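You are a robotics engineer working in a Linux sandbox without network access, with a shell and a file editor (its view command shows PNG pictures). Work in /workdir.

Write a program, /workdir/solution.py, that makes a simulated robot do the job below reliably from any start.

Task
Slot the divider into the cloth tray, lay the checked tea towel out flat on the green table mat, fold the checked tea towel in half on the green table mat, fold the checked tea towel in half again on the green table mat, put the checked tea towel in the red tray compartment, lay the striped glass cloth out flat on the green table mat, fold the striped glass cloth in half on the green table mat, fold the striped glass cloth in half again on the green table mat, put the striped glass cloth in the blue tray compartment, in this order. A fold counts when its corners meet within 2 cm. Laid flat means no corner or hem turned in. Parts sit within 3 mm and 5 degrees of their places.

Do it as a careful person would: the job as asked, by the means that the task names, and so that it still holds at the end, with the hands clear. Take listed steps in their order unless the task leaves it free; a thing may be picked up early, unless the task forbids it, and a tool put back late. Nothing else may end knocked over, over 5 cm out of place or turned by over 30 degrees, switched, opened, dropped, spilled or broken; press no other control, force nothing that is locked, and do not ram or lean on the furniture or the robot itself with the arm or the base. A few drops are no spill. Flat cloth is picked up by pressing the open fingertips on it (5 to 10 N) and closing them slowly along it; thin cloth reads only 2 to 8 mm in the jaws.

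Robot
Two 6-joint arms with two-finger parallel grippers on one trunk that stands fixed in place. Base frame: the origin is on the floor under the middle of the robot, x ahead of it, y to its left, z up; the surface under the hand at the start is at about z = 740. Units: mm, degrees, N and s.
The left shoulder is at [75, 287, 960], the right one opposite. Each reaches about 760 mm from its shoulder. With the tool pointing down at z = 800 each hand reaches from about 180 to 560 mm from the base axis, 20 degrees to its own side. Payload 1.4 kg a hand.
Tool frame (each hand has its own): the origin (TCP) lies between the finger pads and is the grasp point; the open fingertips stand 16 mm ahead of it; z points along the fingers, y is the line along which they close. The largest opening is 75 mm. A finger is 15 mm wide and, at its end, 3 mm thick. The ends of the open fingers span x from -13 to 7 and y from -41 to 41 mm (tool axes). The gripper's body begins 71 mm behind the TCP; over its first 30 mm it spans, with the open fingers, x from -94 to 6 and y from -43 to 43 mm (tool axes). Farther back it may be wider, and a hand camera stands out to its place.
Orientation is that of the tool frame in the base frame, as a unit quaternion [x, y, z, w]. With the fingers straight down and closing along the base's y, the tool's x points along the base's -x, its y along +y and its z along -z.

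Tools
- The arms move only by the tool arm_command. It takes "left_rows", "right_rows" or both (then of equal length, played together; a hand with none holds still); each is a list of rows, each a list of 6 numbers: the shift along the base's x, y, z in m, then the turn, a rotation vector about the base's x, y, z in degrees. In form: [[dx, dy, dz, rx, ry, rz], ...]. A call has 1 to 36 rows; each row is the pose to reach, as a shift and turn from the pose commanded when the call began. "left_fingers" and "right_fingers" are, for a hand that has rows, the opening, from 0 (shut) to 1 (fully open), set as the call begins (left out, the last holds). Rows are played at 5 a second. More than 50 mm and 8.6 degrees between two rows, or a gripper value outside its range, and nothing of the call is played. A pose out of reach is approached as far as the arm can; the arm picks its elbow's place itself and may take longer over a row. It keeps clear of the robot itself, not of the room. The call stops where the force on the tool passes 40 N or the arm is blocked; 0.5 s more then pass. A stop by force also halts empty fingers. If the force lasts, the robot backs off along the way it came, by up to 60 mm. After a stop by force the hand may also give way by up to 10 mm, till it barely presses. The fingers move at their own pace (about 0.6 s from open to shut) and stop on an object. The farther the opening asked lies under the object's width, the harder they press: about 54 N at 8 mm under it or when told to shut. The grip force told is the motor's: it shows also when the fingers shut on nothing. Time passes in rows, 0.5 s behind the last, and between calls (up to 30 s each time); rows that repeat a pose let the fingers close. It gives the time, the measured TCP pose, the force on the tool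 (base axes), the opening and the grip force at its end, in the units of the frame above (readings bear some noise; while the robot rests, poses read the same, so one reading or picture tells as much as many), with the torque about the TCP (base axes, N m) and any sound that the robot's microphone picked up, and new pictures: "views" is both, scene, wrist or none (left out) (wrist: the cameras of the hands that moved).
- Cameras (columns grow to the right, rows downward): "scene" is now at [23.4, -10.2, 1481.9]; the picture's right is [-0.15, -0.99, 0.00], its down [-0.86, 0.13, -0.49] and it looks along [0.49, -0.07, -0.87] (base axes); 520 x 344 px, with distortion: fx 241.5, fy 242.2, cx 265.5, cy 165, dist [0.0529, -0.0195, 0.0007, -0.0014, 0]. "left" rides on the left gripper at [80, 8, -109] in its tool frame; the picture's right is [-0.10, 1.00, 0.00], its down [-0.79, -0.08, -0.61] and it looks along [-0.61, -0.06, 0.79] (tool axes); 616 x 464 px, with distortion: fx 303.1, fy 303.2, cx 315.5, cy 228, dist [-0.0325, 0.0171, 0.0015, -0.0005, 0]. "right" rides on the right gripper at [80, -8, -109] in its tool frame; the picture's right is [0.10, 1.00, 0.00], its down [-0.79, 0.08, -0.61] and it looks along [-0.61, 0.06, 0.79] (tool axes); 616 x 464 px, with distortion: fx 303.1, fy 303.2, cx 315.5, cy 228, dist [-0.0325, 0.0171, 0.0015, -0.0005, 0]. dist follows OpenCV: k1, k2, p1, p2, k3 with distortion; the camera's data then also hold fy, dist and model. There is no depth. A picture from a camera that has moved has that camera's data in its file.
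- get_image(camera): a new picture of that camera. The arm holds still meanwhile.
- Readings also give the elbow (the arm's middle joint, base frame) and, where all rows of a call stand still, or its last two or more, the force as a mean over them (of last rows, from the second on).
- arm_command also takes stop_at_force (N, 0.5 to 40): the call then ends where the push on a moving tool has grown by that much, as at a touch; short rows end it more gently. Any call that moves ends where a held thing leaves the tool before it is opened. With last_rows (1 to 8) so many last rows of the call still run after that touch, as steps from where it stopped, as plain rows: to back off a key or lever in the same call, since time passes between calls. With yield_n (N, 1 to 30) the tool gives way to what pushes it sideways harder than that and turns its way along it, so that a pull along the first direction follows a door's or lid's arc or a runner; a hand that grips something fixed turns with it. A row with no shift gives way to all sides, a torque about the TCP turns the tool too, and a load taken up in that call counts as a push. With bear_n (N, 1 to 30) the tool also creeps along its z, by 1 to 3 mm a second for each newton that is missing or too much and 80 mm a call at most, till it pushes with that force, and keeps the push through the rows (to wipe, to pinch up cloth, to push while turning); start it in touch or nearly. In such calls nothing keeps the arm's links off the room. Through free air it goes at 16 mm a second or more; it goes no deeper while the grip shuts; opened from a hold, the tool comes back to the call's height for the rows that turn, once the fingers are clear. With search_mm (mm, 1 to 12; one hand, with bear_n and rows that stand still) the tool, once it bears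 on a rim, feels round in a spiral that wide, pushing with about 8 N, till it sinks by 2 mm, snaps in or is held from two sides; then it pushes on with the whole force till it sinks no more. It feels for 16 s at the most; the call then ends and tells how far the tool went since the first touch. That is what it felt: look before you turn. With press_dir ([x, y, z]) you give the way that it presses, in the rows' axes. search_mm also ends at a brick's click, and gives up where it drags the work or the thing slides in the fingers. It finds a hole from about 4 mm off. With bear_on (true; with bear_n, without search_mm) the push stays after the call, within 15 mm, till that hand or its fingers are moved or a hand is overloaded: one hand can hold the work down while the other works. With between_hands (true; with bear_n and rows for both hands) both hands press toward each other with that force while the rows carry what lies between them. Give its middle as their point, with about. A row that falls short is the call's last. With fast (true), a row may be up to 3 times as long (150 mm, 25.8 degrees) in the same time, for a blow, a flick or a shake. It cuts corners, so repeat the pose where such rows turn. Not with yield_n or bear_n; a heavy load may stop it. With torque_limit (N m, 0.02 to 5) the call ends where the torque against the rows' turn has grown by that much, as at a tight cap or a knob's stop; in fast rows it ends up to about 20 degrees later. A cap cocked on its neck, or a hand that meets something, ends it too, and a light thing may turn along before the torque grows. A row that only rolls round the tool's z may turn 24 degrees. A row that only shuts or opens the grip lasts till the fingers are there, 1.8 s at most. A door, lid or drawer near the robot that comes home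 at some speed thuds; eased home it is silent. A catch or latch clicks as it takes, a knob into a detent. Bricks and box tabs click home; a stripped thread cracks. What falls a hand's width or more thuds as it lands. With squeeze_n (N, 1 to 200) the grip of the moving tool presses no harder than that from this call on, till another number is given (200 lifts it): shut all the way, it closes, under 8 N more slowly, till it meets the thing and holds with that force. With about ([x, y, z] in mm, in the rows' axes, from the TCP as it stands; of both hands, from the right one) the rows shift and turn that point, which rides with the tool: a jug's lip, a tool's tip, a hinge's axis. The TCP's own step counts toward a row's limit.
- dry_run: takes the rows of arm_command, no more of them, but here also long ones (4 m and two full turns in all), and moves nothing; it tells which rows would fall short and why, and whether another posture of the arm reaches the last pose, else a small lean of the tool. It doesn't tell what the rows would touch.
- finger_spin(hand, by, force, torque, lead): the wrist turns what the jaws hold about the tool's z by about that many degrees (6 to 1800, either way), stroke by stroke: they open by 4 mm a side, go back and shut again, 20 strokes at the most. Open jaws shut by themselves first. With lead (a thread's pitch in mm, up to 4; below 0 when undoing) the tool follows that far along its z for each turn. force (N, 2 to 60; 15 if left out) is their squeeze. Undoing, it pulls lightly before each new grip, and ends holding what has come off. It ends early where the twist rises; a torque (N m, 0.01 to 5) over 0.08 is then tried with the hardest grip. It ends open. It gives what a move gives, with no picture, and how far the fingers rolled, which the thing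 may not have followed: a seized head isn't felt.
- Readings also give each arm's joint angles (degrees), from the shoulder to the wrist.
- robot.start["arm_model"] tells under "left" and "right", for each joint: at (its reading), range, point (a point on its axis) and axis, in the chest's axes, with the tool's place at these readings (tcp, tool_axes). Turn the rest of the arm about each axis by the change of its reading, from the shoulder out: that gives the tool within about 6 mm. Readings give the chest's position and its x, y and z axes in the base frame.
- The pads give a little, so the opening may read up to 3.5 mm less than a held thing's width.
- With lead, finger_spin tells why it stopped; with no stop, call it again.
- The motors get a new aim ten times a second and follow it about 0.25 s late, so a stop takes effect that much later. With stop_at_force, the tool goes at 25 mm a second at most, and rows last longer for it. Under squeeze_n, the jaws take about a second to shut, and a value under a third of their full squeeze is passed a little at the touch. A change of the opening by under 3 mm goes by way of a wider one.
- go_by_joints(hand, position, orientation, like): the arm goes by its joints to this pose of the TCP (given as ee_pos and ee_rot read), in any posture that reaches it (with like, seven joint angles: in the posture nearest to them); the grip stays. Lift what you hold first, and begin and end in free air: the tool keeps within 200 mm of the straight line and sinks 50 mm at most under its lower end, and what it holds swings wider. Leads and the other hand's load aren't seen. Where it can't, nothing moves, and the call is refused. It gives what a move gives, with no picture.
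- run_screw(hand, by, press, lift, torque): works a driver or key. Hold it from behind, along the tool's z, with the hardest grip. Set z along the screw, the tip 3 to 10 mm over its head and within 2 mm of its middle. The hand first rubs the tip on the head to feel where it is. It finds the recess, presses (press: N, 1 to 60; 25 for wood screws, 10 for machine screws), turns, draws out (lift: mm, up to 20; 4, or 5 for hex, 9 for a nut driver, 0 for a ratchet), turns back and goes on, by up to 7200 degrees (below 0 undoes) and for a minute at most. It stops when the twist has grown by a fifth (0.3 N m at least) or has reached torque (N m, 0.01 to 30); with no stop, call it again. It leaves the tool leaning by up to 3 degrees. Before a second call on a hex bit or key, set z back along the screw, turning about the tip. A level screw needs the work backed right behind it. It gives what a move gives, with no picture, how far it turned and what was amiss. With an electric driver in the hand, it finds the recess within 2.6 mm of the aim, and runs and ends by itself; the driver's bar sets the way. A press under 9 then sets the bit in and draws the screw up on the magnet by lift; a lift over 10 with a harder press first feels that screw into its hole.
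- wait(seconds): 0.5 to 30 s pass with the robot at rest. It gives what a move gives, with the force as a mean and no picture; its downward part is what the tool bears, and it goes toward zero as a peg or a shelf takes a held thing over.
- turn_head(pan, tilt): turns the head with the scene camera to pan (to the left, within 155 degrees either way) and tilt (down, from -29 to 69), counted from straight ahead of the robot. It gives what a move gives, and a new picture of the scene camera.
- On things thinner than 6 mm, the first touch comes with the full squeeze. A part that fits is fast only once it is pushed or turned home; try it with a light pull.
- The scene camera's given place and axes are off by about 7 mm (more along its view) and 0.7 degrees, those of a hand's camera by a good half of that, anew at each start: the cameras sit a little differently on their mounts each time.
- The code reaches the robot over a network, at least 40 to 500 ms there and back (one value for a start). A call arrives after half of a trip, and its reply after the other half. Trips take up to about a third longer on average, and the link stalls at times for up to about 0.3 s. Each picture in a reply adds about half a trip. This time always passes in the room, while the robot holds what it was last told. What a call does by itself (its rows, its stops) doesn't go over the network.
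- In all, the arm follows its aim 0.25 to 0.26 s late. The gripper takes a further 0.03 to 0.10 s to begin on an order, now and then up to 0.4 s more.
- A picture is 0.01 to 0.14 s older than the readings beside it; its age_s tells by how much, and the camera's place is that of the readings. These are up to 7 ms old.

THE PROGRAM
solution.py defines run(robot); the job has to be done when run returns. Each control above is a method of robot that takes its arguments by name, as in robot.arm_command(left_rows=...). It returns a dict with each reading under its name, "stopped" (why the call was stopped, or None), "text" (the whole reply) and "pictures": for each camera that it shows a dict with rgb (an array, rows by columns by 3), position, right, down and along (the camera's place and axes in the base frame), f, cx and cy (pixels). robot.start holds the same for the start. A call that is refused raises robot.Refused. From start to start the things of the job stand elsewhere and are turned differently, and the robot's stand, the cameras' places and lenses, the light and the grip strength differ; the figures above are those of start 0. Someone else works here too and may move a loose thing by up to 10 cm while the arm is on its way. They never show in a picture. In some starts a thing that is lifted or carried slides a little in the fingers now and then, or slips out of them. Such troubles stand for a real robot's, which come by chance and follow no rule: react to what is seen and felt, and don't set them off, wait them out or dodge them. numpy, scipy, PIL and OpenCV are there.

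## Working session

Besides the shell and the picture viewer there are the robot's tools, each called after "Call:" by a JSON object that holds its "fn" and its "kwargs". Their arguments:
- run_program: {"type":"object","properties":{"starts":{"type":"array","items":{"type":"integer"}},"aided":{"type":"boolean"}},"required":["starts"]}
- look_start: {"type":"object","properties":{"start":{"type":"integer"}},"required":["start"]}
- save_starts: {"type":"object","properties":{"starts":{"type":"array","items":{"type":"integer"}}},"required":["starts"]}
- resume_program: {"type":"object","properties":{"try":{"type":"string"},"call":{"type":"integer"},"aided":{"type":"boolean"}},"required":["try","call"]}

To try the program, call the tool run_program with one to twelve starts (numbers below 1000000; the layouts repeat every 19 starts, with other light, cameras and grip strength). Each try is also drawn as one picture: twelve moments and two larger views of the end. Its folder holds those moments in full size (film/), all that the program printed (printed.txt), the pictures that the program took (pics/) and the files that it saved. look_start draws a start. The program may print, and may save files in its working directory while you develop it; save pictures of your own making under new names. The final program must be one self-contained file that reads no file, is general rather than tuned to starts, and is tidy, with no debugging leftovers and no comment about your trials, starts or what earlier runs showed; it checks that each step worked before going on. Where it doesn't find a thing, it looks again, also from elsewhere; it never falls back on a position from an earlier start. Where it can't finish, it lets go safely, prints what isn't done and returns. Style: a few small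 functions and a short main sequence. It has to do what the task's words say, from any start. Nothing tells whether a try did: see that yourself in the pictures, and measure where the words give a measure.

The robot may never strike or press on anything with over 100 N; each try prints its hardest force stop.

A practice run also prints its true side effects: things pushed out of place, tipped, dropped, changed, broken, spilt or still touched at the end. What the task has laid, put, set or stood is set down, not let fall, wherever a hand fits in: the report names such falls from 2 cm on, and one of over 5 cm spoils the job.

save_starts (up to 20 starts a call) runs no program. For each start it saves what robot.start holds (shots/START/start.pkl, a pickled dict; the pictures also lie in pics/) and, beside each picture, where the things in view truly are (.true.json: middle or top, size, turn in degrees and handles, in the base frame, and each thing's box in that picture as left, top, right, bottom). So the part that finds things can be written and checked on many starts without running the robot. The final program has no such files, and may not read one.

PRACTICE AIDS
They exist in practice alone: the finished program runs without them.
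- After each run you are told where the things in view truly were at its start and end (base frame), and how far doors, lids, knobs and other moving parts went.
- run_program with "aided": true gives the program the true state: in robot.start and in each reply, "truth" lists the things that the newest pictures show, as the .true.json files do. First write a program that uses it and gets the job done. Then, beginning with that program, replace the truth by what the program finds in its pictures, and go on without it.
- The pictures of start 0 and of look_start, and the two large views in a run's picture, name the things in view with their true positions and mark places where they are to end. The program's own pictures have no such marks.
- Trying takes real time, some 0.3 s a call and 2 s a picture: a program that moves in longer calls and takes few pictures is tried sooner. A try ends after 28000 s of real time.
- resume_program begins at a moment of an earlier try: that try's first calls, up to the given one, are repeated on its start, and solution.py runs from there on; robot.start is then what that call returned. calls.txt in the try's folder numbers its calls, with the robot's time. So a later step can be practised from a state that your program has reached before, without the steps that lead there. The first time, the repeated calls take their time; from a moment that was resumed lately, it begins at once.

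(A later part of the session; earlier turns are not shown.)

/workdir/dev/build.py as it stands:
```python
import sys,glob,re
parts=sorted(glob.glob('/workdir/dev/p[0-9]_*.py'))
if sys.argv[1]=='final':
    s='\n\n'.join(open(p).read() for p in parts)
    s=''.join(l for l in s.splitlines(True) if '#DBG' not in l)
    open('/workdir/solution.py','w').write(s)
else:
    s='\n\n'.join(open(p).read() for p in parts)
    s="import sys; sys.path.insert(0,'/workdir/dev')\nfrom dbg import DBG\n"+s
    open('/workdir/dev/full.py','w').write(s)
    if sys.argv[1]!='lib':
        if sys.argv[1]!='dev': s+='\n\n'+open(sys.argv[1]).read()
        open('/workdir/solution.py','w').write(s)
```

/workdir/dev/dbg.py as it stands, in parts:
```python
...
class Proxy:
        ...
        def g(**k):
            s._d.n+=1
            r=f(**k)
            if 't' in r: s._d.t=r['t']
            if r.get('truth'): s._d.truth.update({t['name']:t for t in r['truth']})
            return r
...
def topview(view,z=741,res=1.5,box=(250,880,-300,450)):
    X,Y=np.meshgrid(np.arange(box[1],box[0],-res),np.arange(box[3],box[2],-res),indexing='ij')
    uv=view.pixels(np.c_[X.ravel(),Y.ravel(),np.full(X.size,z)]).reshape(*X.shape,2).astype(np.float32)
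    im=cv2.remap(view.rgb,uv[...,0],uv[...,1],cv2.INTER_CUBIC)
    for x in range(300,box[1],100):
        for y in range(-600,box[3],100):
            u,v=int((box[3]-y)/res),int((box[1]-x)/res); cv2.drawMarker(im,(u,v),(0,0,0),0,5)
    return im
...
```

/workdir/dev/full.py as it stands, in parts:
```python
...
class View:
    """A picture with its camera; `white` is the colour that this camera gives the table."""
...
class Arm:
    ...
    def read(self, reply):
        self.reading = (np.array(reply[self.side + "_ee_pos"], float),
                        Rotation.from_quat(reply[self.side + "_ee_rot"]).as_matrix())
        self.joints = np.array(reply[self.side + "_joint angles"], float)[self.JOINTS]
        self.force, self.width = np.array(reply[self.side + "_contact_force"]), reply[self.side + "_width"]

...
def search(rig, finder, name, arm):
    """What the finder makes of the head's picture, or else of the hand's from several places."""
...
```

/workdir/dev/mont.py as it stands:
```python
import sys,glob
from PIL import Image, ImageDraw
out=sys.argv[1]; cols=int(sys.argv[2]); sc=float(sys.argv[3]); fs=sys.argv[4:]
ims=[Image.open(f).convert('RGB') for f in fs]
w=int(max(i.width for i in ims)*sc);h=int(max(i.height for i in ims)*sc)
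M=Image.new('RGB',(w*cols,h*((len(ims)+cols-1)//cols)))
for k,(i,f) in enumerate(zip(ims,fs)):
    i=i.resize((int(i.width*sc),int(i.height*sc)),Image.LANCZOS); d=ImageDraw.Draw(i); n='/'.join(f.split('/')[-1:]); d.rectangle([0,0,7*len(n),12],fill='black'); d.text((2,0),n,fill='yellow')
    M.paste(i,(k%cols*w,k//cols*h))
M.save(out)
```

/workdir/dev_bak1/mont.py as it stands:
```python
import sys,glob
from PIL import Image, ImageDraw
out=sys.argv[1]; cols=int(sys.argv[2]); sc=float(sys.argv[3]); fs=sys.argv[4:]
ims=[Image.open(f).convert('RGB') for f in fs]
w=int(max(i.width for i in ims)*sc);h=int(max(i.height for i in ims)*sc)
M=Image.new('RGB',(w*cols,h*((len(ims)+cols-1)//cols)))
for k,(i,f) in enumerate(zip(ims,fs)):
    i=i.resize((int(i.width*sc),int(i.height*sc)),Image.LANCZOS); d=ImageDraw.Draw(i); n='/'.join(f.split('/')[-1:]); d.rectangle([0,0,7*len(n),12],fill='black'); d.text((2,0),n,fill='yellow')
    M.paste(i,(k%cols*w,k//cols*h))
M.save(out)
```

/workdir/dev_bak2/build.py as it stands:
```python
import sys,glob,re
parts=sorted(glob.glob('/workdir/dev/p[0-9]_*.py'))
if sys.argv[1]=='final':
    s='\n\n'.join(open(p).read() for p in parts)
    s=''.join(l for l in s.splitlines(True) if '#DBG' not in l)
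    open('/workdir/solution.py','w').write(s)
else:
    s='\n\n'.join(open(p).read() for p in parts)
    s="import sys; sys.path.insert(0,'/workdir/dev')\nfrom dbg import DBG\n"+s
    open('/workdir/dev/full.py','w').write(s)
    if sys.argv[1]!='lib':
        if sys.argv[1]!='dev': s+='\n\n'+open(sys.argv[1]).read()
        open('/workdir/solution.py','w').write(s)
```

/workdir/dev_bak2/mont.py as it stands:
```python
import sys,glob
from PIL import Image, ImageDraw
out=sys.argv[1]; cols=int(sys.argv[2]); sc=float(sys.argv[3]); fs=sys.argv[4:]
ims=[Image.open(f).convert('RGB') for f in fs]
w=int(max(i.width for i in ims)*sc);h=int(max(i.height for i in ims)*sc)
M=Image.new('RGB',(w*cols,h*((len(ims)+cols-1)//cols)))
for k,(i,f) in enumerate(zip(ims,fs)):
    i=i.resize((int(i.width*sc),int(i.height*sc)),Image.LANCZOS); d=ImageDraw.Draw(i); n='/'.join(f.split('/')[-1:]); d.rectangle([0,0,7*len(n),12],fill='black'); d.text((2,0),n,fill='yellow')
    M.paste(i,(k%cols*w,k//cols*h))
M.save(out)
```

```bash
cd /workdir; for d in runs/040*; do echo $d; grep -E 'VARIANT|flat\?|FOLD|MISHAP|CRASH' $d/log.txt | cut -c1-150; done; python3 dev/rows.py 040 'half|quarter|put' 0.95
```

```text
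runs/040_start129
[53 76s] VARIANT 2
[77 123s] flat? red on 0.00 area 0.30 [202.  121.6 217.8 217.8] [179.8 167.8 154.6 191. ] [105.5 236.9] 8.35 False
[86 150s] flat? red on 1.00 area 0.79 [86.6  5.2 50.5 86.6] [329.3 309.  360.5 236.8] [-16.4 -49.2] -19.13 False
[98 187s] flat? red on 1.00 area 1.00 [16.7  8.  11.2 16.7] [365.5 300.4 406.  297.3] [ -2.4 -11. ] -1.84 True
[105 203s] flat? red on 1.00 area 1.01 [6.9 5.4 8.6 8.6] [395.1 305.7 393.  300. ] [ -2.6 -13.9] -2.71 False
[112 218s] flat? red on 1.00 area 1.03 [4.9 4.  8.8 8.8] [398.8 310.5 394.1 302.5] [-0.4 -9.2] -1.39 True
[130 269s] FOLD half area 1.08 [ 9.6 10.9 10.9  3.6] out [22.7  6.5] [186.7 300.2 194.8 302. ] [484.8 -60.1] -0.39
[148 316s] FOLD quarter area 1.17 [8.1 7.  9.7 9.7] out [15.2 15.1] [216.2 154.  187.4 147.1] [421.5 -58.5] -6.32
[167 365s] flat? blue on 0.01 area 0.54 [106.  106.   52.3  77. ] [237.7 170.5 224.9 182. ] [-27.7 351.4] -6.42 False
[176 391s] flat? blue on 0.98 area 0.99 [26.5  6.6  6.7 26.5] [255.9 279.2 281.3 285.1] [29.6 69. ] -31.59 False
[183 408s] flat? blue on 1.00 area 0.99 [19.8  6.2  9.2 19.8] [266.3 278.2 274.1 280.1] [-7.4  2. ] 1.3 True
[190 422s] flat? blue on 1.00 area 1.00 [11.5  4.3 10.4 11.5] [277.2 281.8 281.7 279.1] [-8.9  2. ] 0.69 True
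[207 469s] FOLD half area 1.05 [1.  5.8 5.8 3.3] out [4.6 6.7] [152.8 287.5 137.  276. ] [464.4 -40.7] 2.04
[225 516s] FOLD quarter area 1.06 [ 5.1  5.4 11.3 11.3] out [ 4.6 10.5] [145.  136.5 137.6 129.9] [407.  -51.1] -3.36
runs/040_start130
[53 60s] VARIANT 1
[77 100s] flat? red on 0.00 area 0.30 [203.7 121.2 218.2 218.2] [176.1 169.5 154.  193.3] [104.7 235. ] 6.59 False
[86 124s] flat? red on 1.00 area 0.81 [56.6 38.8 68.1 68.1] [347.2 311.3 356.7 241.7] [-26.  -25.4] -27.98 False
[98 157s] flat? red on 1.00 area 1.01 [13.1  8.1 11.6 13.1] [368.6 311.  398.5 302.2] [-1.7 -4.5] -2.64 True
[105 172s] flat? red on 1.00 area 1.01 [14.3 14.3  9.5  9.3] [372.  292.9 398.1 311.1] [-4.2 -5.1] -1.98 True
[112 186s] flat? red on 1.00 area 1.02 [12.   4.8 12.3 12.3] [376.7 304.3 388.4 302.1] [-3.4 -7.2] -3.54 False
[119 199s] flat? red on 1.00 area 1.02 [10.   7.8  7.8 10. ] [386.6 298.  396.  317.8] [-4.4 -4.7] 0.13 True
[136 244s] FOLD half area 1.10 [-0.6  6.1  6.1 -0.3] out [19.8  9.2] [200.5 316.2 199.1 311.5] [477.4 -55.4] 0.76
[154 286s] FOLD quarter area 1.15 [-1.2  2.6 10.3 10.3] out [11.1 11.4] [210.8 158.7 182.5 151.3] [421.4 -54.6] -0.94
[173 328s] flat? blue on 0.01 area 0.52 [97.8 90.8 51.5 97.8] [232.9 170.  224.5 182.5] [-27.8 303.9] -4.66 False
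[182 352s] flat? blue on 1.00 area 0.95 [14.4  8.3 33.6 33.6] [268.8 278.9 251.8 268.1] [12.8 60.9] -20.04 False
[194 381s] MISHAP hang the fingers catch too little cloth
[197 385s] flat? blue on 1.00 area 0.95 [ 7.4  8.1 34.4 34.4] [275.2 284.8 253.8 261.8] [11.4 58.1] -23.05 False
[209 414s] flat? blue on 1.00 area 0.80 [42.2 30.6 52.4 52.4] [284.4 252.4 248.4 196.5] [-57.5  -6.5] -1.5 False
[221 446s] flat? blue on 1.00 area 0.83 [31.9 48.4 49.7 40.1] [277.1 219.3 280.8 210.9] [ 13.1 -15.4] 12.47 False
[233 474s] flat? blue on 1.00 area 0.86 [63.5 16.2 17.3 63.5] [279.6 255.6 271.8 213. ] [-30.1   5.2] 3.1 False
[245 505s] flat? blue on 1.00 area 0.86 [40.  32.3 36.6 40. ] [262.3 242.  285.2 205.9] [ 16.8 -16.5] 10.25 False
[257 534s] flat? blue on 1.00 area 0.94 [21.1 16.6 16.6 16.9] [267.3 242.3 267.6 274.6] [-33.5   3.7] 2.85 False
[264 548s] flat? blue on 1.00 area 0.96 [17.7 14.  16.1 14.5] [271.8 252.2 273.9 276.3] [12.1  4.1] -5.62 False
[271 560s] flat? blue on 1.00 area 0.99 [13.4 11.6  9.6  9.2] [265.1 253.4 286.9 281.9] [-8.  -0.8] 0.37 True
[278 573s] flat? blue on 1.00 area 0.97 [16.4 13.2 12.9 11. ] [271.7 253.5 279.6 277.9] [0.2 1.9] -3.41 True
[285 586s] flat? blue on 1.00 area 0.94 [17.8 19.5 19.6 12.4] [270.4 256.7 281.1 275.4] [ 6.3 -1.2] -3.48 True
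[297 620s] flat? blue on 1.00 area 0.95 [27.1 11.3 12.  16.2] [264.7 254.  279.7 290.6] [15.5  3.1] 0.17 True
[304 633s] flat? blue on 1.00 area 0.95 [26.2  9.4 11.4 14.6] [266.6 271.2 287.2 270.1] [18.7  4. ] -2.64 False
[309 642s] CRASH Traceback (most recent call last):
runs/040_start131
[53 71s] VARIANT 3
[77 115s] flat? red on 0.00 area 0.30 [245.2 118.8 181.7 245.2] [154.8 142.2 200.4 200.3] [194.4 238.5] -2.11 False
[86 142s] flat? red on 1.00 area 0.82 [47.5 36.8 39.2 47.5] [338.6 308.9 379.  233.8] [ -8.2 -18.5] -19.4 False
[98 177s] flat? red on 1.00 area 1.01 [10.2  4.8 10.7 12.1] [390.2 311.3 388.  306.3] [  7.2 -13.4] -0.57 True
[105 192s] flat? red on 1.00 area 1.01 [ 8.6  3.4 10.2 10.4] [384.6 308.  392.  302.6] [  5.9 -13.1] -0.86 True
[122 240s] FOLD half area 1.05 [14.5 14.5  9.6  9.5] out [19.2  6.2] [173.7 330.  187.  296.8] [493.2 -73.9] -1.36
[140 285s] FOLD quarter area 1.07 [10.5 10.5  8.3 10.1] out [15.5  3.5] [164.2 156.2 194.8 161.4] [420.7 -72.3] -2.59
[159 331s] flat? blue on 0.01 area 0.53 [108.7 108.7  55.4  76.8] [234.9 162.1 228.7 182.5] [-24.5 353.2] -7.19 False
[168 356s] flat? blue on 0.95 area 0.99 [27.5  8.1  9.8 27.5] [256.1 279.2 278.3 279.7] [14.2 87.7] -34.75 False
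[175 373s] flat? blue on 1.00 area 1.00 [22.2  4.7  8.2 22.2] [265.9 280.4 275.5 283.2] [-8.6  1.3] 0.37 True
[182 386s] flat? blue on 1.00 area 1.00 [17.9  3.3  9.4 17.9] [270.5 282.8 282.8 269.6] [-11.4  -6.1] -3.46 False
[189 402s] flat? blue on 1.00 area 1.01 [16.   2.8  8.5 16. ] [270.7 282.1 276.3 286.2] [  0.7 -14.5] 0.57 True
[196 416s] flat? blue on 1.00 area 1.01 [15.7  2.2  7.2 15.7] [272.1 283.4 283.6 276.3] [ -2.1 -22. ] -2.38 False
[208 451s] flat? blue on 1.00 area 0.98 [22.6  3.5 10.2 22.6] [247.5 271.2 284.3 280.1] [  6.2 -18.6] -2.8 False
[215 467s] flat? blue on 1.00 area 1.01 [11.1  3.8  4.9 11.1] [273.1 280.5 277.  292.2] [-0.1 -4.6] 0.66 True
[233 514s] FOLD half area 1.08 [1.9 3.4 3.8 3.8] out [14.6  5.1] [146.5 285.4 142.2 278.3] [474.5 -61.5] 3.88
[251 559s] FOLD quarter area 1.13 [1.2 1.2 7.3 7.3] out [9.1 6.9] [155.4 140.  139.  147.9] [418.  -66.2] 0.87
runs/040_start132
[53 65s] VARIANT 4
[77 109s] flat? red on 0.00 area 0.30 [203.7 122.9 220.3 220.3] [176.9 161.5 161.2 192.2] [101.5 236.4] 9.76 False
[86 135s] flat? red on 1.00 area 0.81 [82.5  5.6 45.6 82.5] [324.6 310.3 384.8 235.8] [ -6.9 -42.6] -21.15 False
[105 182s] flat? red on 1.00 area 1.03 [11.1  4.8  7.2 11.1] [375.4 301.7 399.6 305.9] [ -2.5 -10.9] -1.18 True
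[112 196s] flat? red on 1.00 area 1.04 [3.1 4.6 5.2 5.2] [400.  298.  400.2 310.9] [ -2.6 -11.8] -1.34 False
[119 209s] flat? red on 1.00 area 1.04 [7.6 4.4 5.6 7.6] [390.1 300.2 396.  309.9] [-2.4 -6.4] 0.76 True
[137 255s] MISHAP fold1 the fingers catch too little cloth
[140 260s] FOLD half area 1.89 [14.1  5.3  5.3  4.6] out [ 30.4 103.4] [317.7 312.8 387.2 311.1] [495.6 -20.8] 2.95
[155 298s] MISHAP fold2 the fingers catch too little cloth
[160 306s] FOLD quarter area 3.77 [-61.1 -63.  -63.  -61.1] out [ 81.1 105. ] [390.  268.5 392.2 260.6] [502.9 -18.6] 2.92
[176 342s] MISHAP put the fingers catch too little cloth
[180 348s] flat? blue on 0.00 area 0.51 [107.1  94.2  51.8 107.1] [230.  170.1 216.6 176.8] [-35.1 303.6] -4.27 False
[189 373s] flat? blue on 1.00 area 0.87 [26.4 28.4 25.5 25.5] [244.8 290.1 256.3 253.1] [-4.7 76.4] -6.4 False
[196 388s] flat? blue on 1.00 area 0.81 [37.3 31.  31.  45.2] [246.6 260.7 254.8 251.9] [-17.7  15.5] 4.42 False
[208 422s] flat? blue on 1.00 area 0.91 [32.3 32.3 21.8 21.8] [215.3 281.6 255.1 288.5] [  5.7 -12.2] 4.16 False
[220 453s] flat? blue on 0.99 area 0.90 [17.  20.5 51.7 52.2] [268.6 256.9 226.4 293.4] [-29.9 -16.7] 8.7 False
[232 477s] MISHAP hang the fingers catch too little cloth
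[237 485s] flat? blue on 1.00 area 0.89 [23.6 23.6 49.3 49.3] [262.4 250.6 232.4 284. ] [-31.6 -13.4] 10.24 False
[249 517s] flat? blue on 0.99 area 0.90 [25.6 25.6 36.3 36.3] [264.4 244.  256.5 306.1] [-32.2   3.2] 7.12 False
[261 551s] flat? blue on 0.97 area 0.39 [151.2 105.3 105.3 151.2] [ 53.9 239.3 189.2 322.7] [-10.6 101.9] -23.62 False
[262 556s] MISHAP hang out of reach
[267 561s] flat? blue on 0.97 area 0.39 [152.1 105.  105.  152.1] [ 54.6 245.5 189.4 320.5] [-11.  100.9] -24.09 False
[267 561s] MISHAP hang a spot on the cloth is out of reach
[270 564s] flat? blue on 0.97 area 0.39 [151.8 105.3 105.3 151.8] [ 53.1 243.8 189.  322.5] [-10.6 101.9] -23.63 False
[273 571s] MISHAP hang out of reach
[278 578s] flat? blue on 0.97 area 0.40 [154.2 103.1 103.1 154.2] [ 53.9 247.1 190.7 319.5] [-11.6 102.4] -22.88 False
[278 578s] MISHAP hang a spot on the cloth is out of reach
[281 581s] flat? blue on 0.97 area 0.40 [153.7 103.4 103.4 153.7] [ 52.6 246.  188.1 326.2] [-12.  102.7] -22.75 False
[284 588s] MISHAP hang out of reach
[289 594s] flat? blue on 0.97 area 0.40 [155.7 103.2 103.2 155.7] [ 53.9 245.6 189.  315.5] [-12.9 100.9] -23.04 False
[289 594s] MISHAP hang a spot on the cloth is out of reach
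[292 598s] flat? blue on 0.97 area 0.40 [154.9 104.1 104.1 154.9] [ 53.1 245.3 188.9 317.6] [-12.5 102. ] -22.84 False
[295 605s] MISHAP hang out of reach
[296 606s] CRASH Traceback (most recent call last):
runs/040_start133
[77 88s] VARIANT 0
[101 129s] flat? red on 0.00 area 0.29 [205.8 125.  223.8 223.8] [172.6 161.  162.  194.4] [ 99.  232.5] 8.32 False
[110 155s] flat? red on 1.00 area 0.81 [77.9  4.2 46.6 77.9] [345.6 313.9 377.7 230.8] [ -9.1 -51.5] -20.17 False
[122 190s] flat? red on 1.00 area 1.03 [12.5  6.9  9.9 12.5] [371.7 304.  401.5 301.5] [ -6.5 -11.5] -1.94 False
[129 204s] flat? red on 1.00 area 1.04 [8.4 3.8 7.8 8.4] [390.  302.  401.4 304.7] [-5.7 -7.1] -0.47 True
[147 250s] FOLD half area 1.04 [ 5.6 13.4 13.4  9.4] out [18.9  6.9] [196.  322.8 194.1 300.4] [477.3 -61.3] 4.27
[165 293s] FOLD quarter area 1.14 [2.6 4.3 9.1 9.1] out [14.7  6.6] [182.  160.3 189.9 159.8] [423.6 -73.4] -0.02
[184 335s] flat? blue on 0.00 area 0.52 [106.2 106.2  60.   89.4] [222.2 166.9 216.9 180. ] [-29.6 362.5] -1.8 False
[193 359s] flat? blue on 0.99 area 1.01 [19.5  9.   9.  19.5] [267.8 274.9 279.9 281.2] [12.1 61.4] -19.66 False
[200 374s] flat? blue on 1.00 area 1.02 [18.6  5.5  5.5 18.6] [268.6 274.6 281.3 283.4] [-6.9  6.4] 1.97 True
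[207 386s] flat? blue on 1.00 area 1.04 [3.2 1.  6.1 6.1] [286.3 284.1 290.6 275.4] [-10.3   1.5] -0.75 True
[224 429s] FOLD half area 1.09 [0.5 4.2 6.5 6.5] out [9.5 8.4] [149.8 285.5 140.5 270.8] [467.3 -54. ] 2.1
[242 472s] FOLD quarter area 1.11 [3.7 5.6 9.8 9.8] out [ 6.9 10.5] [146.5 135.  134.8 127.8] [411.6 -56. ] 4.64
runs/040_start134
[53 63s] VARIANT 5
[77 104s] flat? red on 0.00 area 0.30 [202.5 122.2 218.6 218.6] [178.7 167.7 155.4 191.2] [105.2 236.5] 8.48 False
[86 129s] flat? red on 1.00 area 0.81 [56.7 38.5 72.  72. ] [345.5 309.6 358.8 235.4] [-28.8 -22.5] -27.01 False
[98 163s] flat? red on 1.00 area 0.98 [10.2 18.1 18.1 10.2] [382.4 278.9 399.2 303.9] [ 6.  -2.9] -3.63 False
[105 174s] flat? red on 1.00 area 1.02 [10.1  3.1  8.2 10.1] [387.4 310.  390.1 300. ] [ 1.2 -2.8] -2.06 True
[122 219s] FOLD half area 1.07 [11.7 11.7 11.1  5.1] out [22.8  6.3] [180.7 326.  186.5 296.1] [485.6 -47.3] 0.27
[140 261s] FOLD quarter area 1.10 [ 3.8 10.  14.3 14.3] out [ 9.9 10.8] [199.1 157.5 176.7 136.3] [413.3 -52.7] -7.26
[159 308s] flat? blue on 0.01 area 0.53 [94.5 90.6 51.8 94.5] [237.4 170.3 222.6 181.7] [-31.  304.6] -4.61 False
[168 331s] flat? blue on 0.99 area 0.99 [26.3  6.3  8.4 26.3] [253.4 282.3 281.9 284.1] [34.4 60.9] -31.69 False
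[175 344s] flat? blue on 1.00 area 0.99 [21.6  6.1  8.3 21.6] [265.  279.9 272.1 283.5] [-5.  -2.3] -0.16 True
[182 356s] flat? blue on 1.00 area 1.00 [16.2  3.5 10.  16.2] [269.9 282.  273.1 276.1] [-8.7 -7.4] -2.4 True
[189 369s] flat? blue on 1.00 area 1.00 [17.4  3.1  9.6 17.4] [267.9 276.  274.6 276.1] [-10.3 -11.4] -3.06 False
[196 382s] flat? blue on 1.00 area 1.00 [15.5  3.2  9.9 15.5] [272.9 284.  279.4 278.4] [ -0.8 -14.9] 0.32 True
[208 416s] flat? blue on 1.00 area 0.98 [29.   9.9 10.1 29. ] [236.7 281.6 287.5 269.3] [ 1.5 -9.1] -2.64 True
[215 430s] flat? blue on 1.00 area 0.99 [23.8  5.1  9.2 23.8] [255.2 281.4 275.1 278.9] [  3.9 -16.7] -1.41 False
[222 443s] flat? blue on 1.00 area 1.01 [19.9  1.9  8.4 19.9] [269.6 284.8 274.2 272. ] [ -0.8 -12.9] -1.77 True
[229 455s] flat? blue on 1.00 area 1.00 [17.2  3.8  9.7 17.2] [262.6 291.8 284.2 278.1] [ -0.4 -19.4] -2.97 False
[236 470s] flat? blue on 1.00 area 1.00 [15.1  3.4 10.2 15.1] [267.1 278.1 273.3 287.4] [ -3.8 -10.3] -0.21 True
[248 499s] flat? blue on 1.00 area 0.99 [18.7  7.3  7.3 18.7] [263.8 273.6 278.7 285.3] [-26.5  -0.3] 1.53 False
[255 513s] flat? blue on 1.00 area 1.00 [16.1  7.   7.  16.1] [269.1 281.7 278.7 274.1] [-6.5 -4. ] -3.11 True
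[262 525s] flat? blue on 1.00 area 1.01 [15.4  2.7  4.2 15.4] [271.3 290.7 282.9 280. ] [ -4.1 -10.3] -4.35 False
[267 537s] CRASH Traceback (most recent call last):
(1418, 1536)
```

View /workdir/v.png

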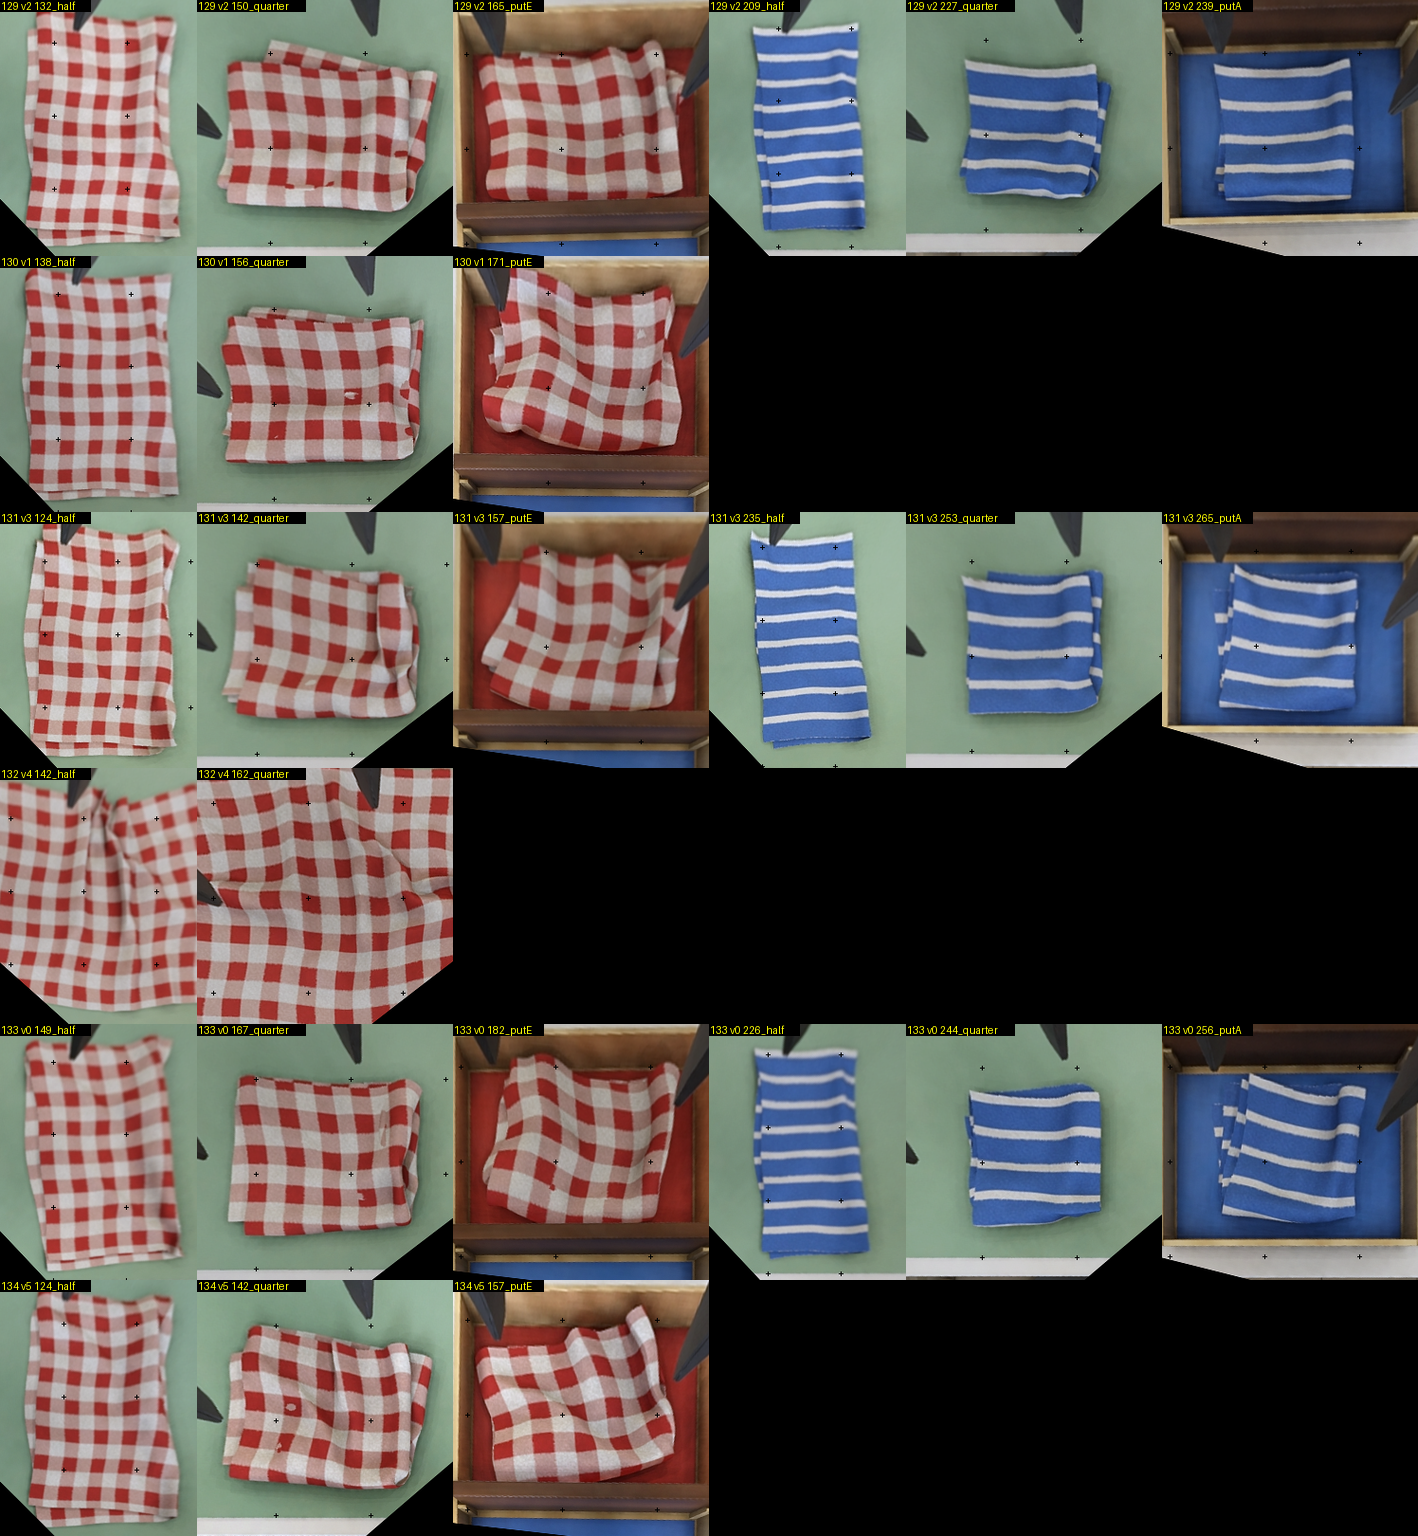

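```bash
cd /workdir; python3 dev/build.py lib; cat > dev/wtop.py <<'E'
import sys,glob,re,pickle; sys.path.insert(0,'/workdir/dev')
from full import *
import dbg
def load(f):
    v=View.__new__(View); v.__dict__.update(pickle.load(open(f,'rb'))); return v
E
cat > /tmp/a.py <<'E'
exec(open('/workdir/dev/wtop.py').read())
rows=[]
for d in sorted(glob.glob('/workdir/runs/039_*')):
    row=[]
    log=open(d+'/log.txt').read()
    for f in sorted(glob.glob(d+'/x_*b_pinch.png')):
        n=int(re.search(r'x_(\d+)',f).group(1))
        m=re.search(rf'\[{n-3} .*?\|l \[(.*?)\].*?\|r \[(.*?)\]',log); P=[np.array(g.split(),float) for g in m.groups()]
        for k,side in ((n-2,'left'),(n-1,'right')):
            v=load(f'{d}/v_{k:03d}_{side}.pkl'); p=P[side=='right']; x,y=int(p[0]),int(p[1]); s=1 if side=='left' else -1
            y0=y+s*10
            im=dbg.topview(v,z=743,res=.8,box=(x-160,x+160,y0-60,y0+60))
            for dx in (-114,0,114): cv2.line(im,(0,int((160-dx)/.8)),(150,int((160-dx)/.8)),(255,255,0),1)
            row.append(im)
    rows.append(np.hstack(row+[np.zeros_like(row[0])]*(4-len(row))))
M=np.vstack([np.hstack(rows[i:i+2]) for i in (0,2,4)])
cv2.imwrite('/workdir/v.png',M[...,::-1]); print(M.shape)
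E
python3 /tmp/a.py
```

```text
(1200, 1200, 3)
```

View /workdir/v.png

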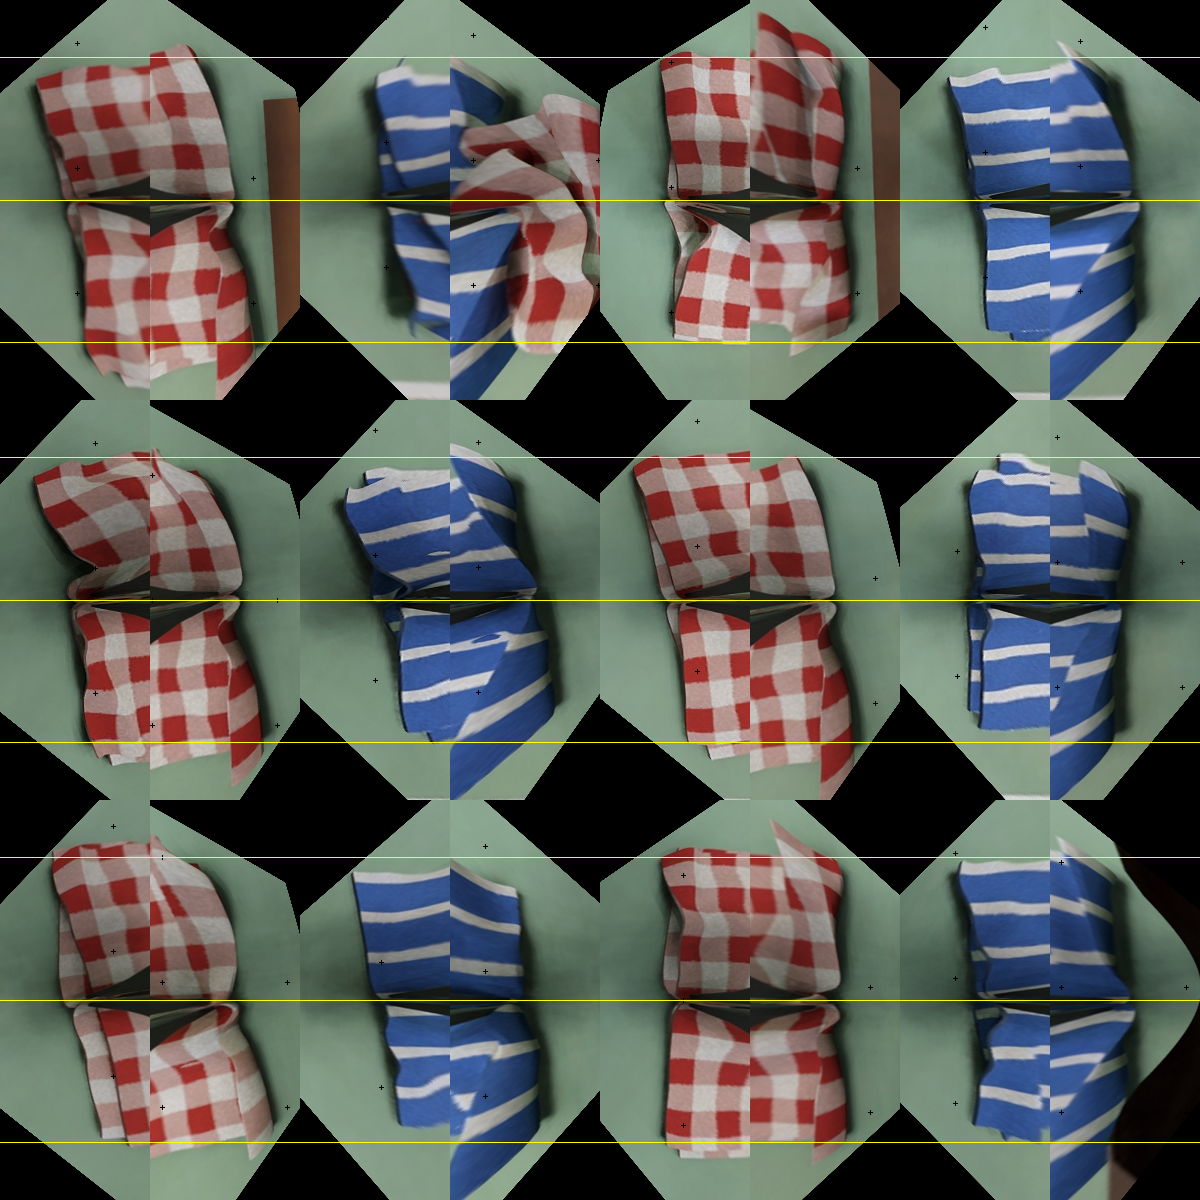

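```bash
cd /workdir; for f in dev/e{3,4,5,6,7,8,9,10}.py; do echo "== $f"; cut -c1-200 $f | head -40; done; ls runs | cut -c1-3 | uniq -c | tr '\n' ' '
```

```text
== dev/e3.py
exec(open('/workdir/dev/exp.py').read())
def run(robot):
    rig=DBG.resume(robot,globals(),'012_start1','kite'); L,R=rig.arms; DBG.watch='checked'
    T=rectangle(rig.mat_centre+[-115,0],rig.mat_yaw,(280,400))
    for kl,kr in ((2,3),(1,0),(2,3)):
        q=see(rig,'red')
        slide(rig,{L:(inset(q,kl,25),inset(T,kl,21)),R:(inset(q,kr,25),inset(T,kr,21))}); rig.park()
    q=see(rig,'red')
    DBG.mark(rig,'flat')
    a,b=(q[1]+q[2])/2,(q[0]+q[3])/2; u=unit(b-a); a=a+u*20; b=b-u*20
    al,ar=facing(heading(u)),facing(heading(-u))
    pinch(rig,{L:(a,al),R:(b,ar)}); rig.look(L)
    f=np.array([1,0.])
    P=lambda dx,z,s=5:{L:tip(a+f*dx-u*s,z,al),R:tip(b+f*dx+u*s,z,ar)}
    def go(*ps,**k): rig.move({h:[p[h] for p in ps] for h in (L,R)},**k)
    go(P(0,780),P(0,900),P(50,900),speed=100,hold=3); shot(rig); rig.look(L)
    go(P(30,870),P(-70,775),P(-110,750,2),P(-115,743,0),speed=80,hold=1); rig.look(L)
    rig.grip({L:50,R:50}); rig.park(); see(rig,'red')
    DBG.mark(rig,'half')
    rig.move({L:[(at((330,0),930),facing(-10))]},hold=2); rig.look(L)
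== dev/e4.py
exec(open('/workdir/dev/exp.py').read())
def run(robot):
    rig=DBG.resume(robot,globals(),'013_start1','half'); L,R=rig.arms; DBG.watch='checked'
    q=see(rig,'red'); c=q.mean(0); u=unit(q[1]+q[2]-q[0]-q[3]); ax=tool_for(R,c,heading(u)-90); DBG.say(c,u,ax)
    rig.move({L:[(at((400,260),830),facing(90,-10))]},fingers={L:75})
    pinch(rig,{R:(c,ax)}); rig.look(R); rig.look(L)
    P=lambda d,z:tip(c+u*d,z,ax)
    rig.move({R:[P(0,800)]},speed=100,hold=2); rig.look(L)
    rig.move({R:[P(0,955),P(60,955)]},speed=100,hold=3); rig.look(L); rig.look(R)
    rig.move({R:[P(30,920),P(-110,780),P(-140,752),P(-145,745)]},speed=80,hold=1); rig.look(L); rig.look(R)
    rig.grip({R:50}); rig.park([R]); rig.look(L); rig.park([L]); see(rig,'red')
    DBG.mark(rig,'quarter')
    rig.move({R:[(at((330,-60),900),facing(0))]},hold=2); rig.look(R)
== dev/e5.py
def run(robot):
    rig=Rig(DBG.wrap(robot)); DBG.watch=''
    rig.park(wide=True); find_mat(rig); calibrate(rig,rig.right); rig.park(wide=True)
    DBG.mark(rig,'calr')
    slot_divider(rig)
== dev/e6.py
exec(open('/workdir/dev/exp.py').read())
def run(robot):
    V=DBG.variant(4,'a'); rig=begin(robot); L,R=rig.arms; DBG.say('VARIANT',V)
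    T=rectangle(rig.mat_centre+[-112,-5],rig.mat_yaw,(300,400))
    fetch(rig,see(rig,'red','a'),T+[20,25]); rig.park()
    hang(rig,see(rig,'red','fetch'),T,[(2,3),(1,0)][V%2],[0,45][V//2]); rig.park()
    q=smooth(rig,'red',T); DBG.mark(rig,'flat')
    fold1(rig,q); rig.park(); q=see(rig,'red','half'); DBG.mark(rig,'half')
    close_up(rig,L,q[1],-20,'cu1'); close_up(rig,L,q[2],-45,'cu2'); rig.park()
    fold2(rig,q); rig.park(); q=see(rig,'red','quarter'); DBG.mark(rig,'quarter')
    close_up(rig,L,q[1],-30,'cu3'); rig.park([L]); close_up(rig,R,q[0],20,'cu4')
== dev/e7.py
exec(open('/workdir/dev/exp.py').read())
def midfold(rig,q,opening,along,off=0):
    L,R=rig.arms; a,b=ends_of(rig,(q[1]+q[2])/2,(q[0]+q[3])/2); u=unit(b-a); lay=-left_of(u); y=heading(u); half=150
    ins=40 if along else 26
    spots={L:(a+ins*u+off*lay,facing(y+90 if along else y,0)),R:(b-ins*u+off*lay,facing(y+90 if along else y+180,0))}
    if along: spots={h:(xy-10*unit(ax[:2,0])*-1,ax) for h,(xy,ax) in spots.items()}
    def carry(*steps,**o): rig.move({h:[tip(xy+ahead*lay-h.sign*sp*u,MAT_Z+z,ax) for ahead,z,sp in steps] for h,(xy,ax) in spots.items()},**o)
    if pinch(rig,spots,opening,8):
        back=-.45*half; s=-opening/2 if along else 0
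        carry((0,40,2+s),(0,half+5,2+s),(back,half+5,2+s),speed=100,hold=3)
        carry((back+.13*half,.86*half,2+s),(back+.8*half,.23*half,2+s),(back+1.05*half,9,2+s),(back+1.15*half,4,s),speed=80,hold=1)
        rig.grip({L:16,R:16} if not along else {L:opening,R:opening})
        carry((back+1.15*half+35,5,0),(back+1.15*half+40,40,0),speed=60)
def cornerfold(rig,q,opening,yaw,ins):
    L,R=rig.arms; lay=unit(q[2]+q[3]-q[0]-q[1]); ks={L:(1,2),R:(0,3)}
    def pt(k,a,b): return q[k]+unit(q[{0:3,3:0,1:2,2:1}[k]]-q[k])*a+unit(q[k^1]-q[k])*b
    spots={h:(pt(k,*ins),stance(h,pt(k,*ins),-h.sign*yaw,range(8,50,4))) for h,(k,t) in ks.items()}
    if pinch(rig,spots,opening,8):
        def P(h,s,z):
            xy,ax=spots[h]; e=pt(ks[h][1],ins[0]+8,ins[1]+opening/2*np.cos(np.radians(yaw)))
            return tip(xy+(e-xy)*s,MAT_Z+z,turn([0,-s*(30+np.degrees(np.arcsin(ax[0,2])))*-1*-1,0]).T@ax if False else turn([0,-s*(-25-np.degrees(np.arcsin(ax[0,2]))),0])@ax)
        rig.move({h:[P(h,s,z) for s,z in((0,25),(.2,80),(.5,100),(.8,65),(1,25),(1,7))] for h in ks},speed=100,hold=2)
        rig.look(L); rig.grip({L:opening,R:opening})
        rig.move({h:[P(h,1.15,10),P(h,1.17,50)] for h in ks},speed=60)
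def run(robot):
    V=DBG.variant(99,'b')
    rig=DBG.resume(robot,globals(),'020_start1','flat'); DBG.watch=''; L,R=rig.arms; DBG.say('VARIANT',V)
    q=see(rig,'red')
    [lambda:midfold(rig,q,50,0),lambda:midfold(rig,q,38,0),lambda:midfold(rig,q,64,0),lambda:midfold(rig,q,50,1),
     lambda:cornerfold(rig,q,50,0,(10,35)),lambda:cornerfold(rig,q,50,45,(22,22))][V]()
    rig.park(); q=see(rig,'red','half')
    close_ups(rig,{L:q[1],R:q[0]} if V<4 else {L:q[2],R:q[3]})
== dev/e8.py
exec(open('/workdir/dev/exp.py').read())
def run(robot):
    V=DBG.variant(2,'c'); rig=begin(robot); L,R=rig.arms; DBG.say('VARIANT',V); DBG.watch='striped'
    T=rectangle(rig.mat_centre+[-112,-5],rig.mat_yaw,(290,380))
    fetch(rig,see(rig,'blue','a'),T+[[0,25],[20,25]][V]); rig.park()
    q=see(rig,'blue','fetch')
    hang(rig,q,T,[(2,3),(1,0)][V%2],0); rig.park()
    q=see(rig,'blue','hung')
== dev/e9.py
exec(open('/workdir/dev/exp.py').read())
def run(robot):
    V=DBG.variant(10,'d'); rig=begin(robot); L,R=rig.arms; DBG.say('VARIANT',V)
    colour=['red','blue'][V%2]; T=place_for(rig,SIZES[colour]); tray=spot_tray(rig.look(),0)
    fetch(rig,see(rig,colour,'a'),T+([20,25] if colour=='red' else [0,0]),3,V%4==0); rig.park()
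    hang(rig,see(rig,colour,'fetch'),T,(2,3),[0,45][V//2%2]); rig.park()
    q=smooth(rig,colour); DBG.mark(rig,'flat',tray=tray)
    o=[38,46][V//2%2]
    fold1(rig,q,o); rig.park(); q=see(rig,colour,'half'); DBG.mark(rig,'half',tray=tray)
    if V in(3,7): fold2one(rig,q,o)
    else: fold2(rig,q,o,24 if colour=='red' else 18)
    rig.park(); q=see(rig,colour,'quarter'); DBG.mark(rig,'quarter',tray=tray)
    close_ups(rig,{R:q.mean(0)},'cuq',r=135,d=270,res=1.)
    put(rig,q,tray,colour,['right','left','near','corner','open'][V//2])
== dev/e10.py
exec(open('/workdir/dev/exp.py').read())
def f2(rig,q,o,dl,dr,path,spread=2,push=7):
    L,R=rig.arms; a,b=ends_of(rig,(q[1]+q[2])/2,(q[0]+q[3])/2); u=unit(b-a); lay=-left_of(u); half=150
    spots={h:(xy,stance(h,xy,heading(h.sign*u),24)) for h,xy in((L,a+dl*u),(R,b-dr*u))}
    touch(rig,spots,o,push); rig.grip({L:0,R:0},squeeze=6,rows=8); rig.grip({L:0,R:0},squeeze=50)
    def carry(*steps,**k): rig.move({h:[tip(xy+ah*half*lay-h.sign*sp*u,z,ax) for ah,z,sp in steps] for h,(xy,ax) in spots.items()},**k)
    carry((0,25,0),(0,50,spread),(0,half+5,spread),(path[0][0],half+5,spread),speed=100,hold=3); crop(rig,'hang')
    carry(*[(ah,z*half,spread) for ah,z in path[1:]],(path[-1][0]+.1,5,0),speed=80,hold=1)
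    sweep_off(rig,dict.fromkeys(spots,lay))
@guarded
def run(robot):
    V=DBG.variant(99,'e')
    rig=DBG.resume(robot,globals(),'029_start9','half'); DBG.watch=''; L,R=rig.arms; DBG.say('VARIANT',V)
    q=see(rig,'red')
    P0=[(-.45,1),(-.32,.86),(.35,.23),(.6,.07)]; P1=[(-.9,1),(-.85,.88),(-.3,.8),(.35,.23),(.6,.07)]
    [lambda:f2(rig,q,72,24,24,P0),lambda:f2(rig,q,72,24,12,P1),lambda:f2(rig,q,72,24,45,P1),lambda:f2(rig,q,72,24,24,P1,6,12)][V]()
    rig.park([L]); over(rig,q.mean(0),'quarter')
      1 002       1 003       4 004       1 005       1 006       1 007       4 008       2 009       1 010       1 011       1 012       1 013       1 014       4 015       4 016      12 017       2 018       1 019       8 020       1 021       1 022       1 023       1 024       1 025       1 026       1 027       2 028      10 029       1 030       1 031       1 032       1 033       5 034       6 035       6 036       6 037       1 038       6 039       6 040 
```

```bash
cd /workdir; head -3 runs/038_start103/log.txt | cut -c1-250; for r in 031_start9 032_start9 022_start1; do head -1 runs/$r/log.txt | cut -c1-250; done; sed -n '1,3p;50,56p;125,133p' runs/038_start103/calls.txt | cut -c1-160; echo; sed -n '1,3p;50,56p;125,133p' runs/034_start103/calls.txt | cut -c1-160; grep -E 'put|pinch.grip' runs/040_start131/log.txt | tail -22 | cut -c1-150
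```

```text
[130 241s] resume 242.1 241.1 [301.8, 396.0, 952.9] [318.1 359.9 957.2] [316.8, -320.3, 968.4] [ 315.6 -352.9  958.4]
[130 241s] VARIANT 0
[131 243s]   . see.park |l [310.9 393.4 954.8] e[-13.3  37.3  -5.2] Fz-1 w74.8 t-5.2 |r [ 325.2 -321.   968.8] e[ 1.  35.1  8.8] Fz1 w15.8 t2.9 
[102 193s] resume 190.9 193.4 [331.9, 351.2, 961.2] [331.5 350.7 961.2] [331.3, -356.5, 959.6] [ 331.5 -356.4  960.3]
[102 193s] resume 190.9 193.4 [331.9, 351.2, 961.2] [331.5 350.7 961.2] [331.3, -356.5, 959.6] [ 331.5 -356.4  960.3]
[92 179s] resume 172.7 178.6 [326.5, 357.4, 956.2] [326.6 357.2 956.6] [324.3, -353.0, 957.9] [ 323.6 -352.7  956.7]
1 3.4 s arm_command
2 4.6 s turn_head
3 6.9 s go_by_joints
50 56.2 s wait
51 56.3 s get_image
52 63.4 s arm_command
53 64.5 s wait
54 64.7 s get_image
55 65.2 s get_image
56 68.8 s arm_command
125 234.3 s arm_command
126 234.3 s get_image
127 237.8 s arm_command
128 238.0 s get_image
129 240.9 s arm_command
130 242.1 s wait
131 243.4 s arm_command
132 243.6 s get_image
133 249.0 s arm_command

1 3.4 s arm_command
2 4.6 s turn_head
3 6.9 s go_by_joints
50 56.8 s wait
51 57.0 s get_image
52 64.1 s arm_command
53 65.2 s wait
54 65.4 s get_image
55 66.0 s get_image
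56 69.6 s arm_command
125 233.2 s arm_command
126 233.3 s get_image
127 236.8 s arm_command
128 237.0 s get_image
129 239.9 s arm_command
130 241.1 s wait
131 245.3 s arm_command
132 246.6 s arm_command
133 248.5 s arm_command
[148 306s]   . pinch.grip |r [ 421.6 -148.3  760.1] e[-2.3  2.3 -0.3] Fz7 w12.2 t5.7 
[149 308s]   . pinch.grip |r [ 421.1 -147.1  760.3] e[-2.8  3.5 -0.1] Fz8 w4.9 t5.9 
[150 312s]   . put |r [430.2 -51.9 984.1] e[ 0.4 -1.1  1.1] Fz-2 w3.6 t0.0 
[151 317s]   . put |r [ 607.9 -356.9  924.1] e[0.2 0.5 1.1] Fz2 w3.6 t-0.1 
[153 322s]   . put |r [ 610.7 -490.3  778.4] e[3.1 1.6 6.9] Fz1 w3.9 t0.2 
[154 323s]   . put.grip |r [ 609.7 -490.3  775.3] e[2.1 1.6 3.8] Fz0 w21.7 t0.1 
[155 326s]   . put |r [ 606.8 -513.   826.3] e[-0.8  0.9 -5.2] Fz-1 w21.7 t-1.1 
[163 344s]   . pinch.grip |l [470.7 192.5 755.9] e[-2.2 -1.9 -3.1] Fz6 w2.6 t-0.7 
[164 346s]   . pinch.grip |l [470.7 192.6 755.9] e[-2.2 -1.8 -3.1] Fz6 w2.4 t-0.7 
[200 429s]   . pinch.grip |l [594.9  51.3 758. ] e[-3.9 -4.9 -2.4] Fz6 w2.4 t-0.8 |r [ 587.6 -154.9  758.1] e[-0.3  4.1 -2.1] Fz8 w2.7 t0.7 
[201 430s]   . pinch.grip |l [594.9  51.3 758. ] e[-3.9 -4.9 -2.4] Fz6 w2.4 t-0.8 |r [ 587.6 -154.9  758.1] e[-0.3  4.  -2.2] Fz6 w2.7 t0.6 
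[219 480s]   . pinch.grip |r [574.9 -34.7 757.6] e[-2.  -3.  -2.8] Fz6 w2.6 t-0.7 
[220 482s]   . pinch.grip |r [574.9 -34.6 757.6] e[-2.  -2.9 -2.8] Fz7 w2.2 t-0.5 
[225 496s]   . pinch.grip |l [346.7 -43.5 760.9] e[-1.2 -0.1  0.4] Fz7 w2.7 t-0.2 
[226 497s]   . pinch.grip |l [346.9 -43.1 760.9] e[-1.   0.2  0.5] Fz8 w2.2 t-0.0 
[240 536s]   . pinch.grip |l [478.1  -0.7 759.2] e[-2.1  0.7 -0.7] Fz7 w4.2 t-0.4 |r [ 481.8 -119.2  758.4] e[-0.4 -1.6 -1.6] Fz7 w6.9 t0.2 
[241 537s]   . pinch.grip |l [477.9  -0.9 759.2] e[-2.3  0.4 -0.7] Fz7 w3.4 t-0.5 |r [ 482.  -119.2  758.4] e[-0.2 -1.6 -1.6] Fz7 w3.0 t0.3 
[259 578s]   . pinch.grip |r [ 428.9 -123.8  758.9] e[ 0.9  1.4 -0.1] Fz6 w15.6 t5.7 
[260 580s]   . pinch.grip |r [ 427.6 -124.8  760.2] e[-0.4  0.4  1.3] Fz8 w7.5 t5.2 
[261 587s]   . put |r [ 416.  -476.   775.3] e[ 2.2 -0.9  4.3] Fz2 w3.2 t-0.5 
[262 588s]   . put.grip |r [ 415.  -475.3  773.1] e[ 1.3 -0.2  2.1] Fz1 w22.0 t-0.3 
[263 590s]   . put |r [ 412.6 -496.9  826.8] e[-1.2  0.2 -4.2] Fz-2 w22.0 t0.2 
```

```bash
cd /workdir; python3 dev/mont.py v.png 8 0.6 $(ls runs/040_start134/x_*top.png | tail -13) $(ls runs/040_start130/x_*top.png | tail -14) $(ls runs/040_start131/x_*top.png | tail -10 | head -8)
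```

```text
(no output)
```

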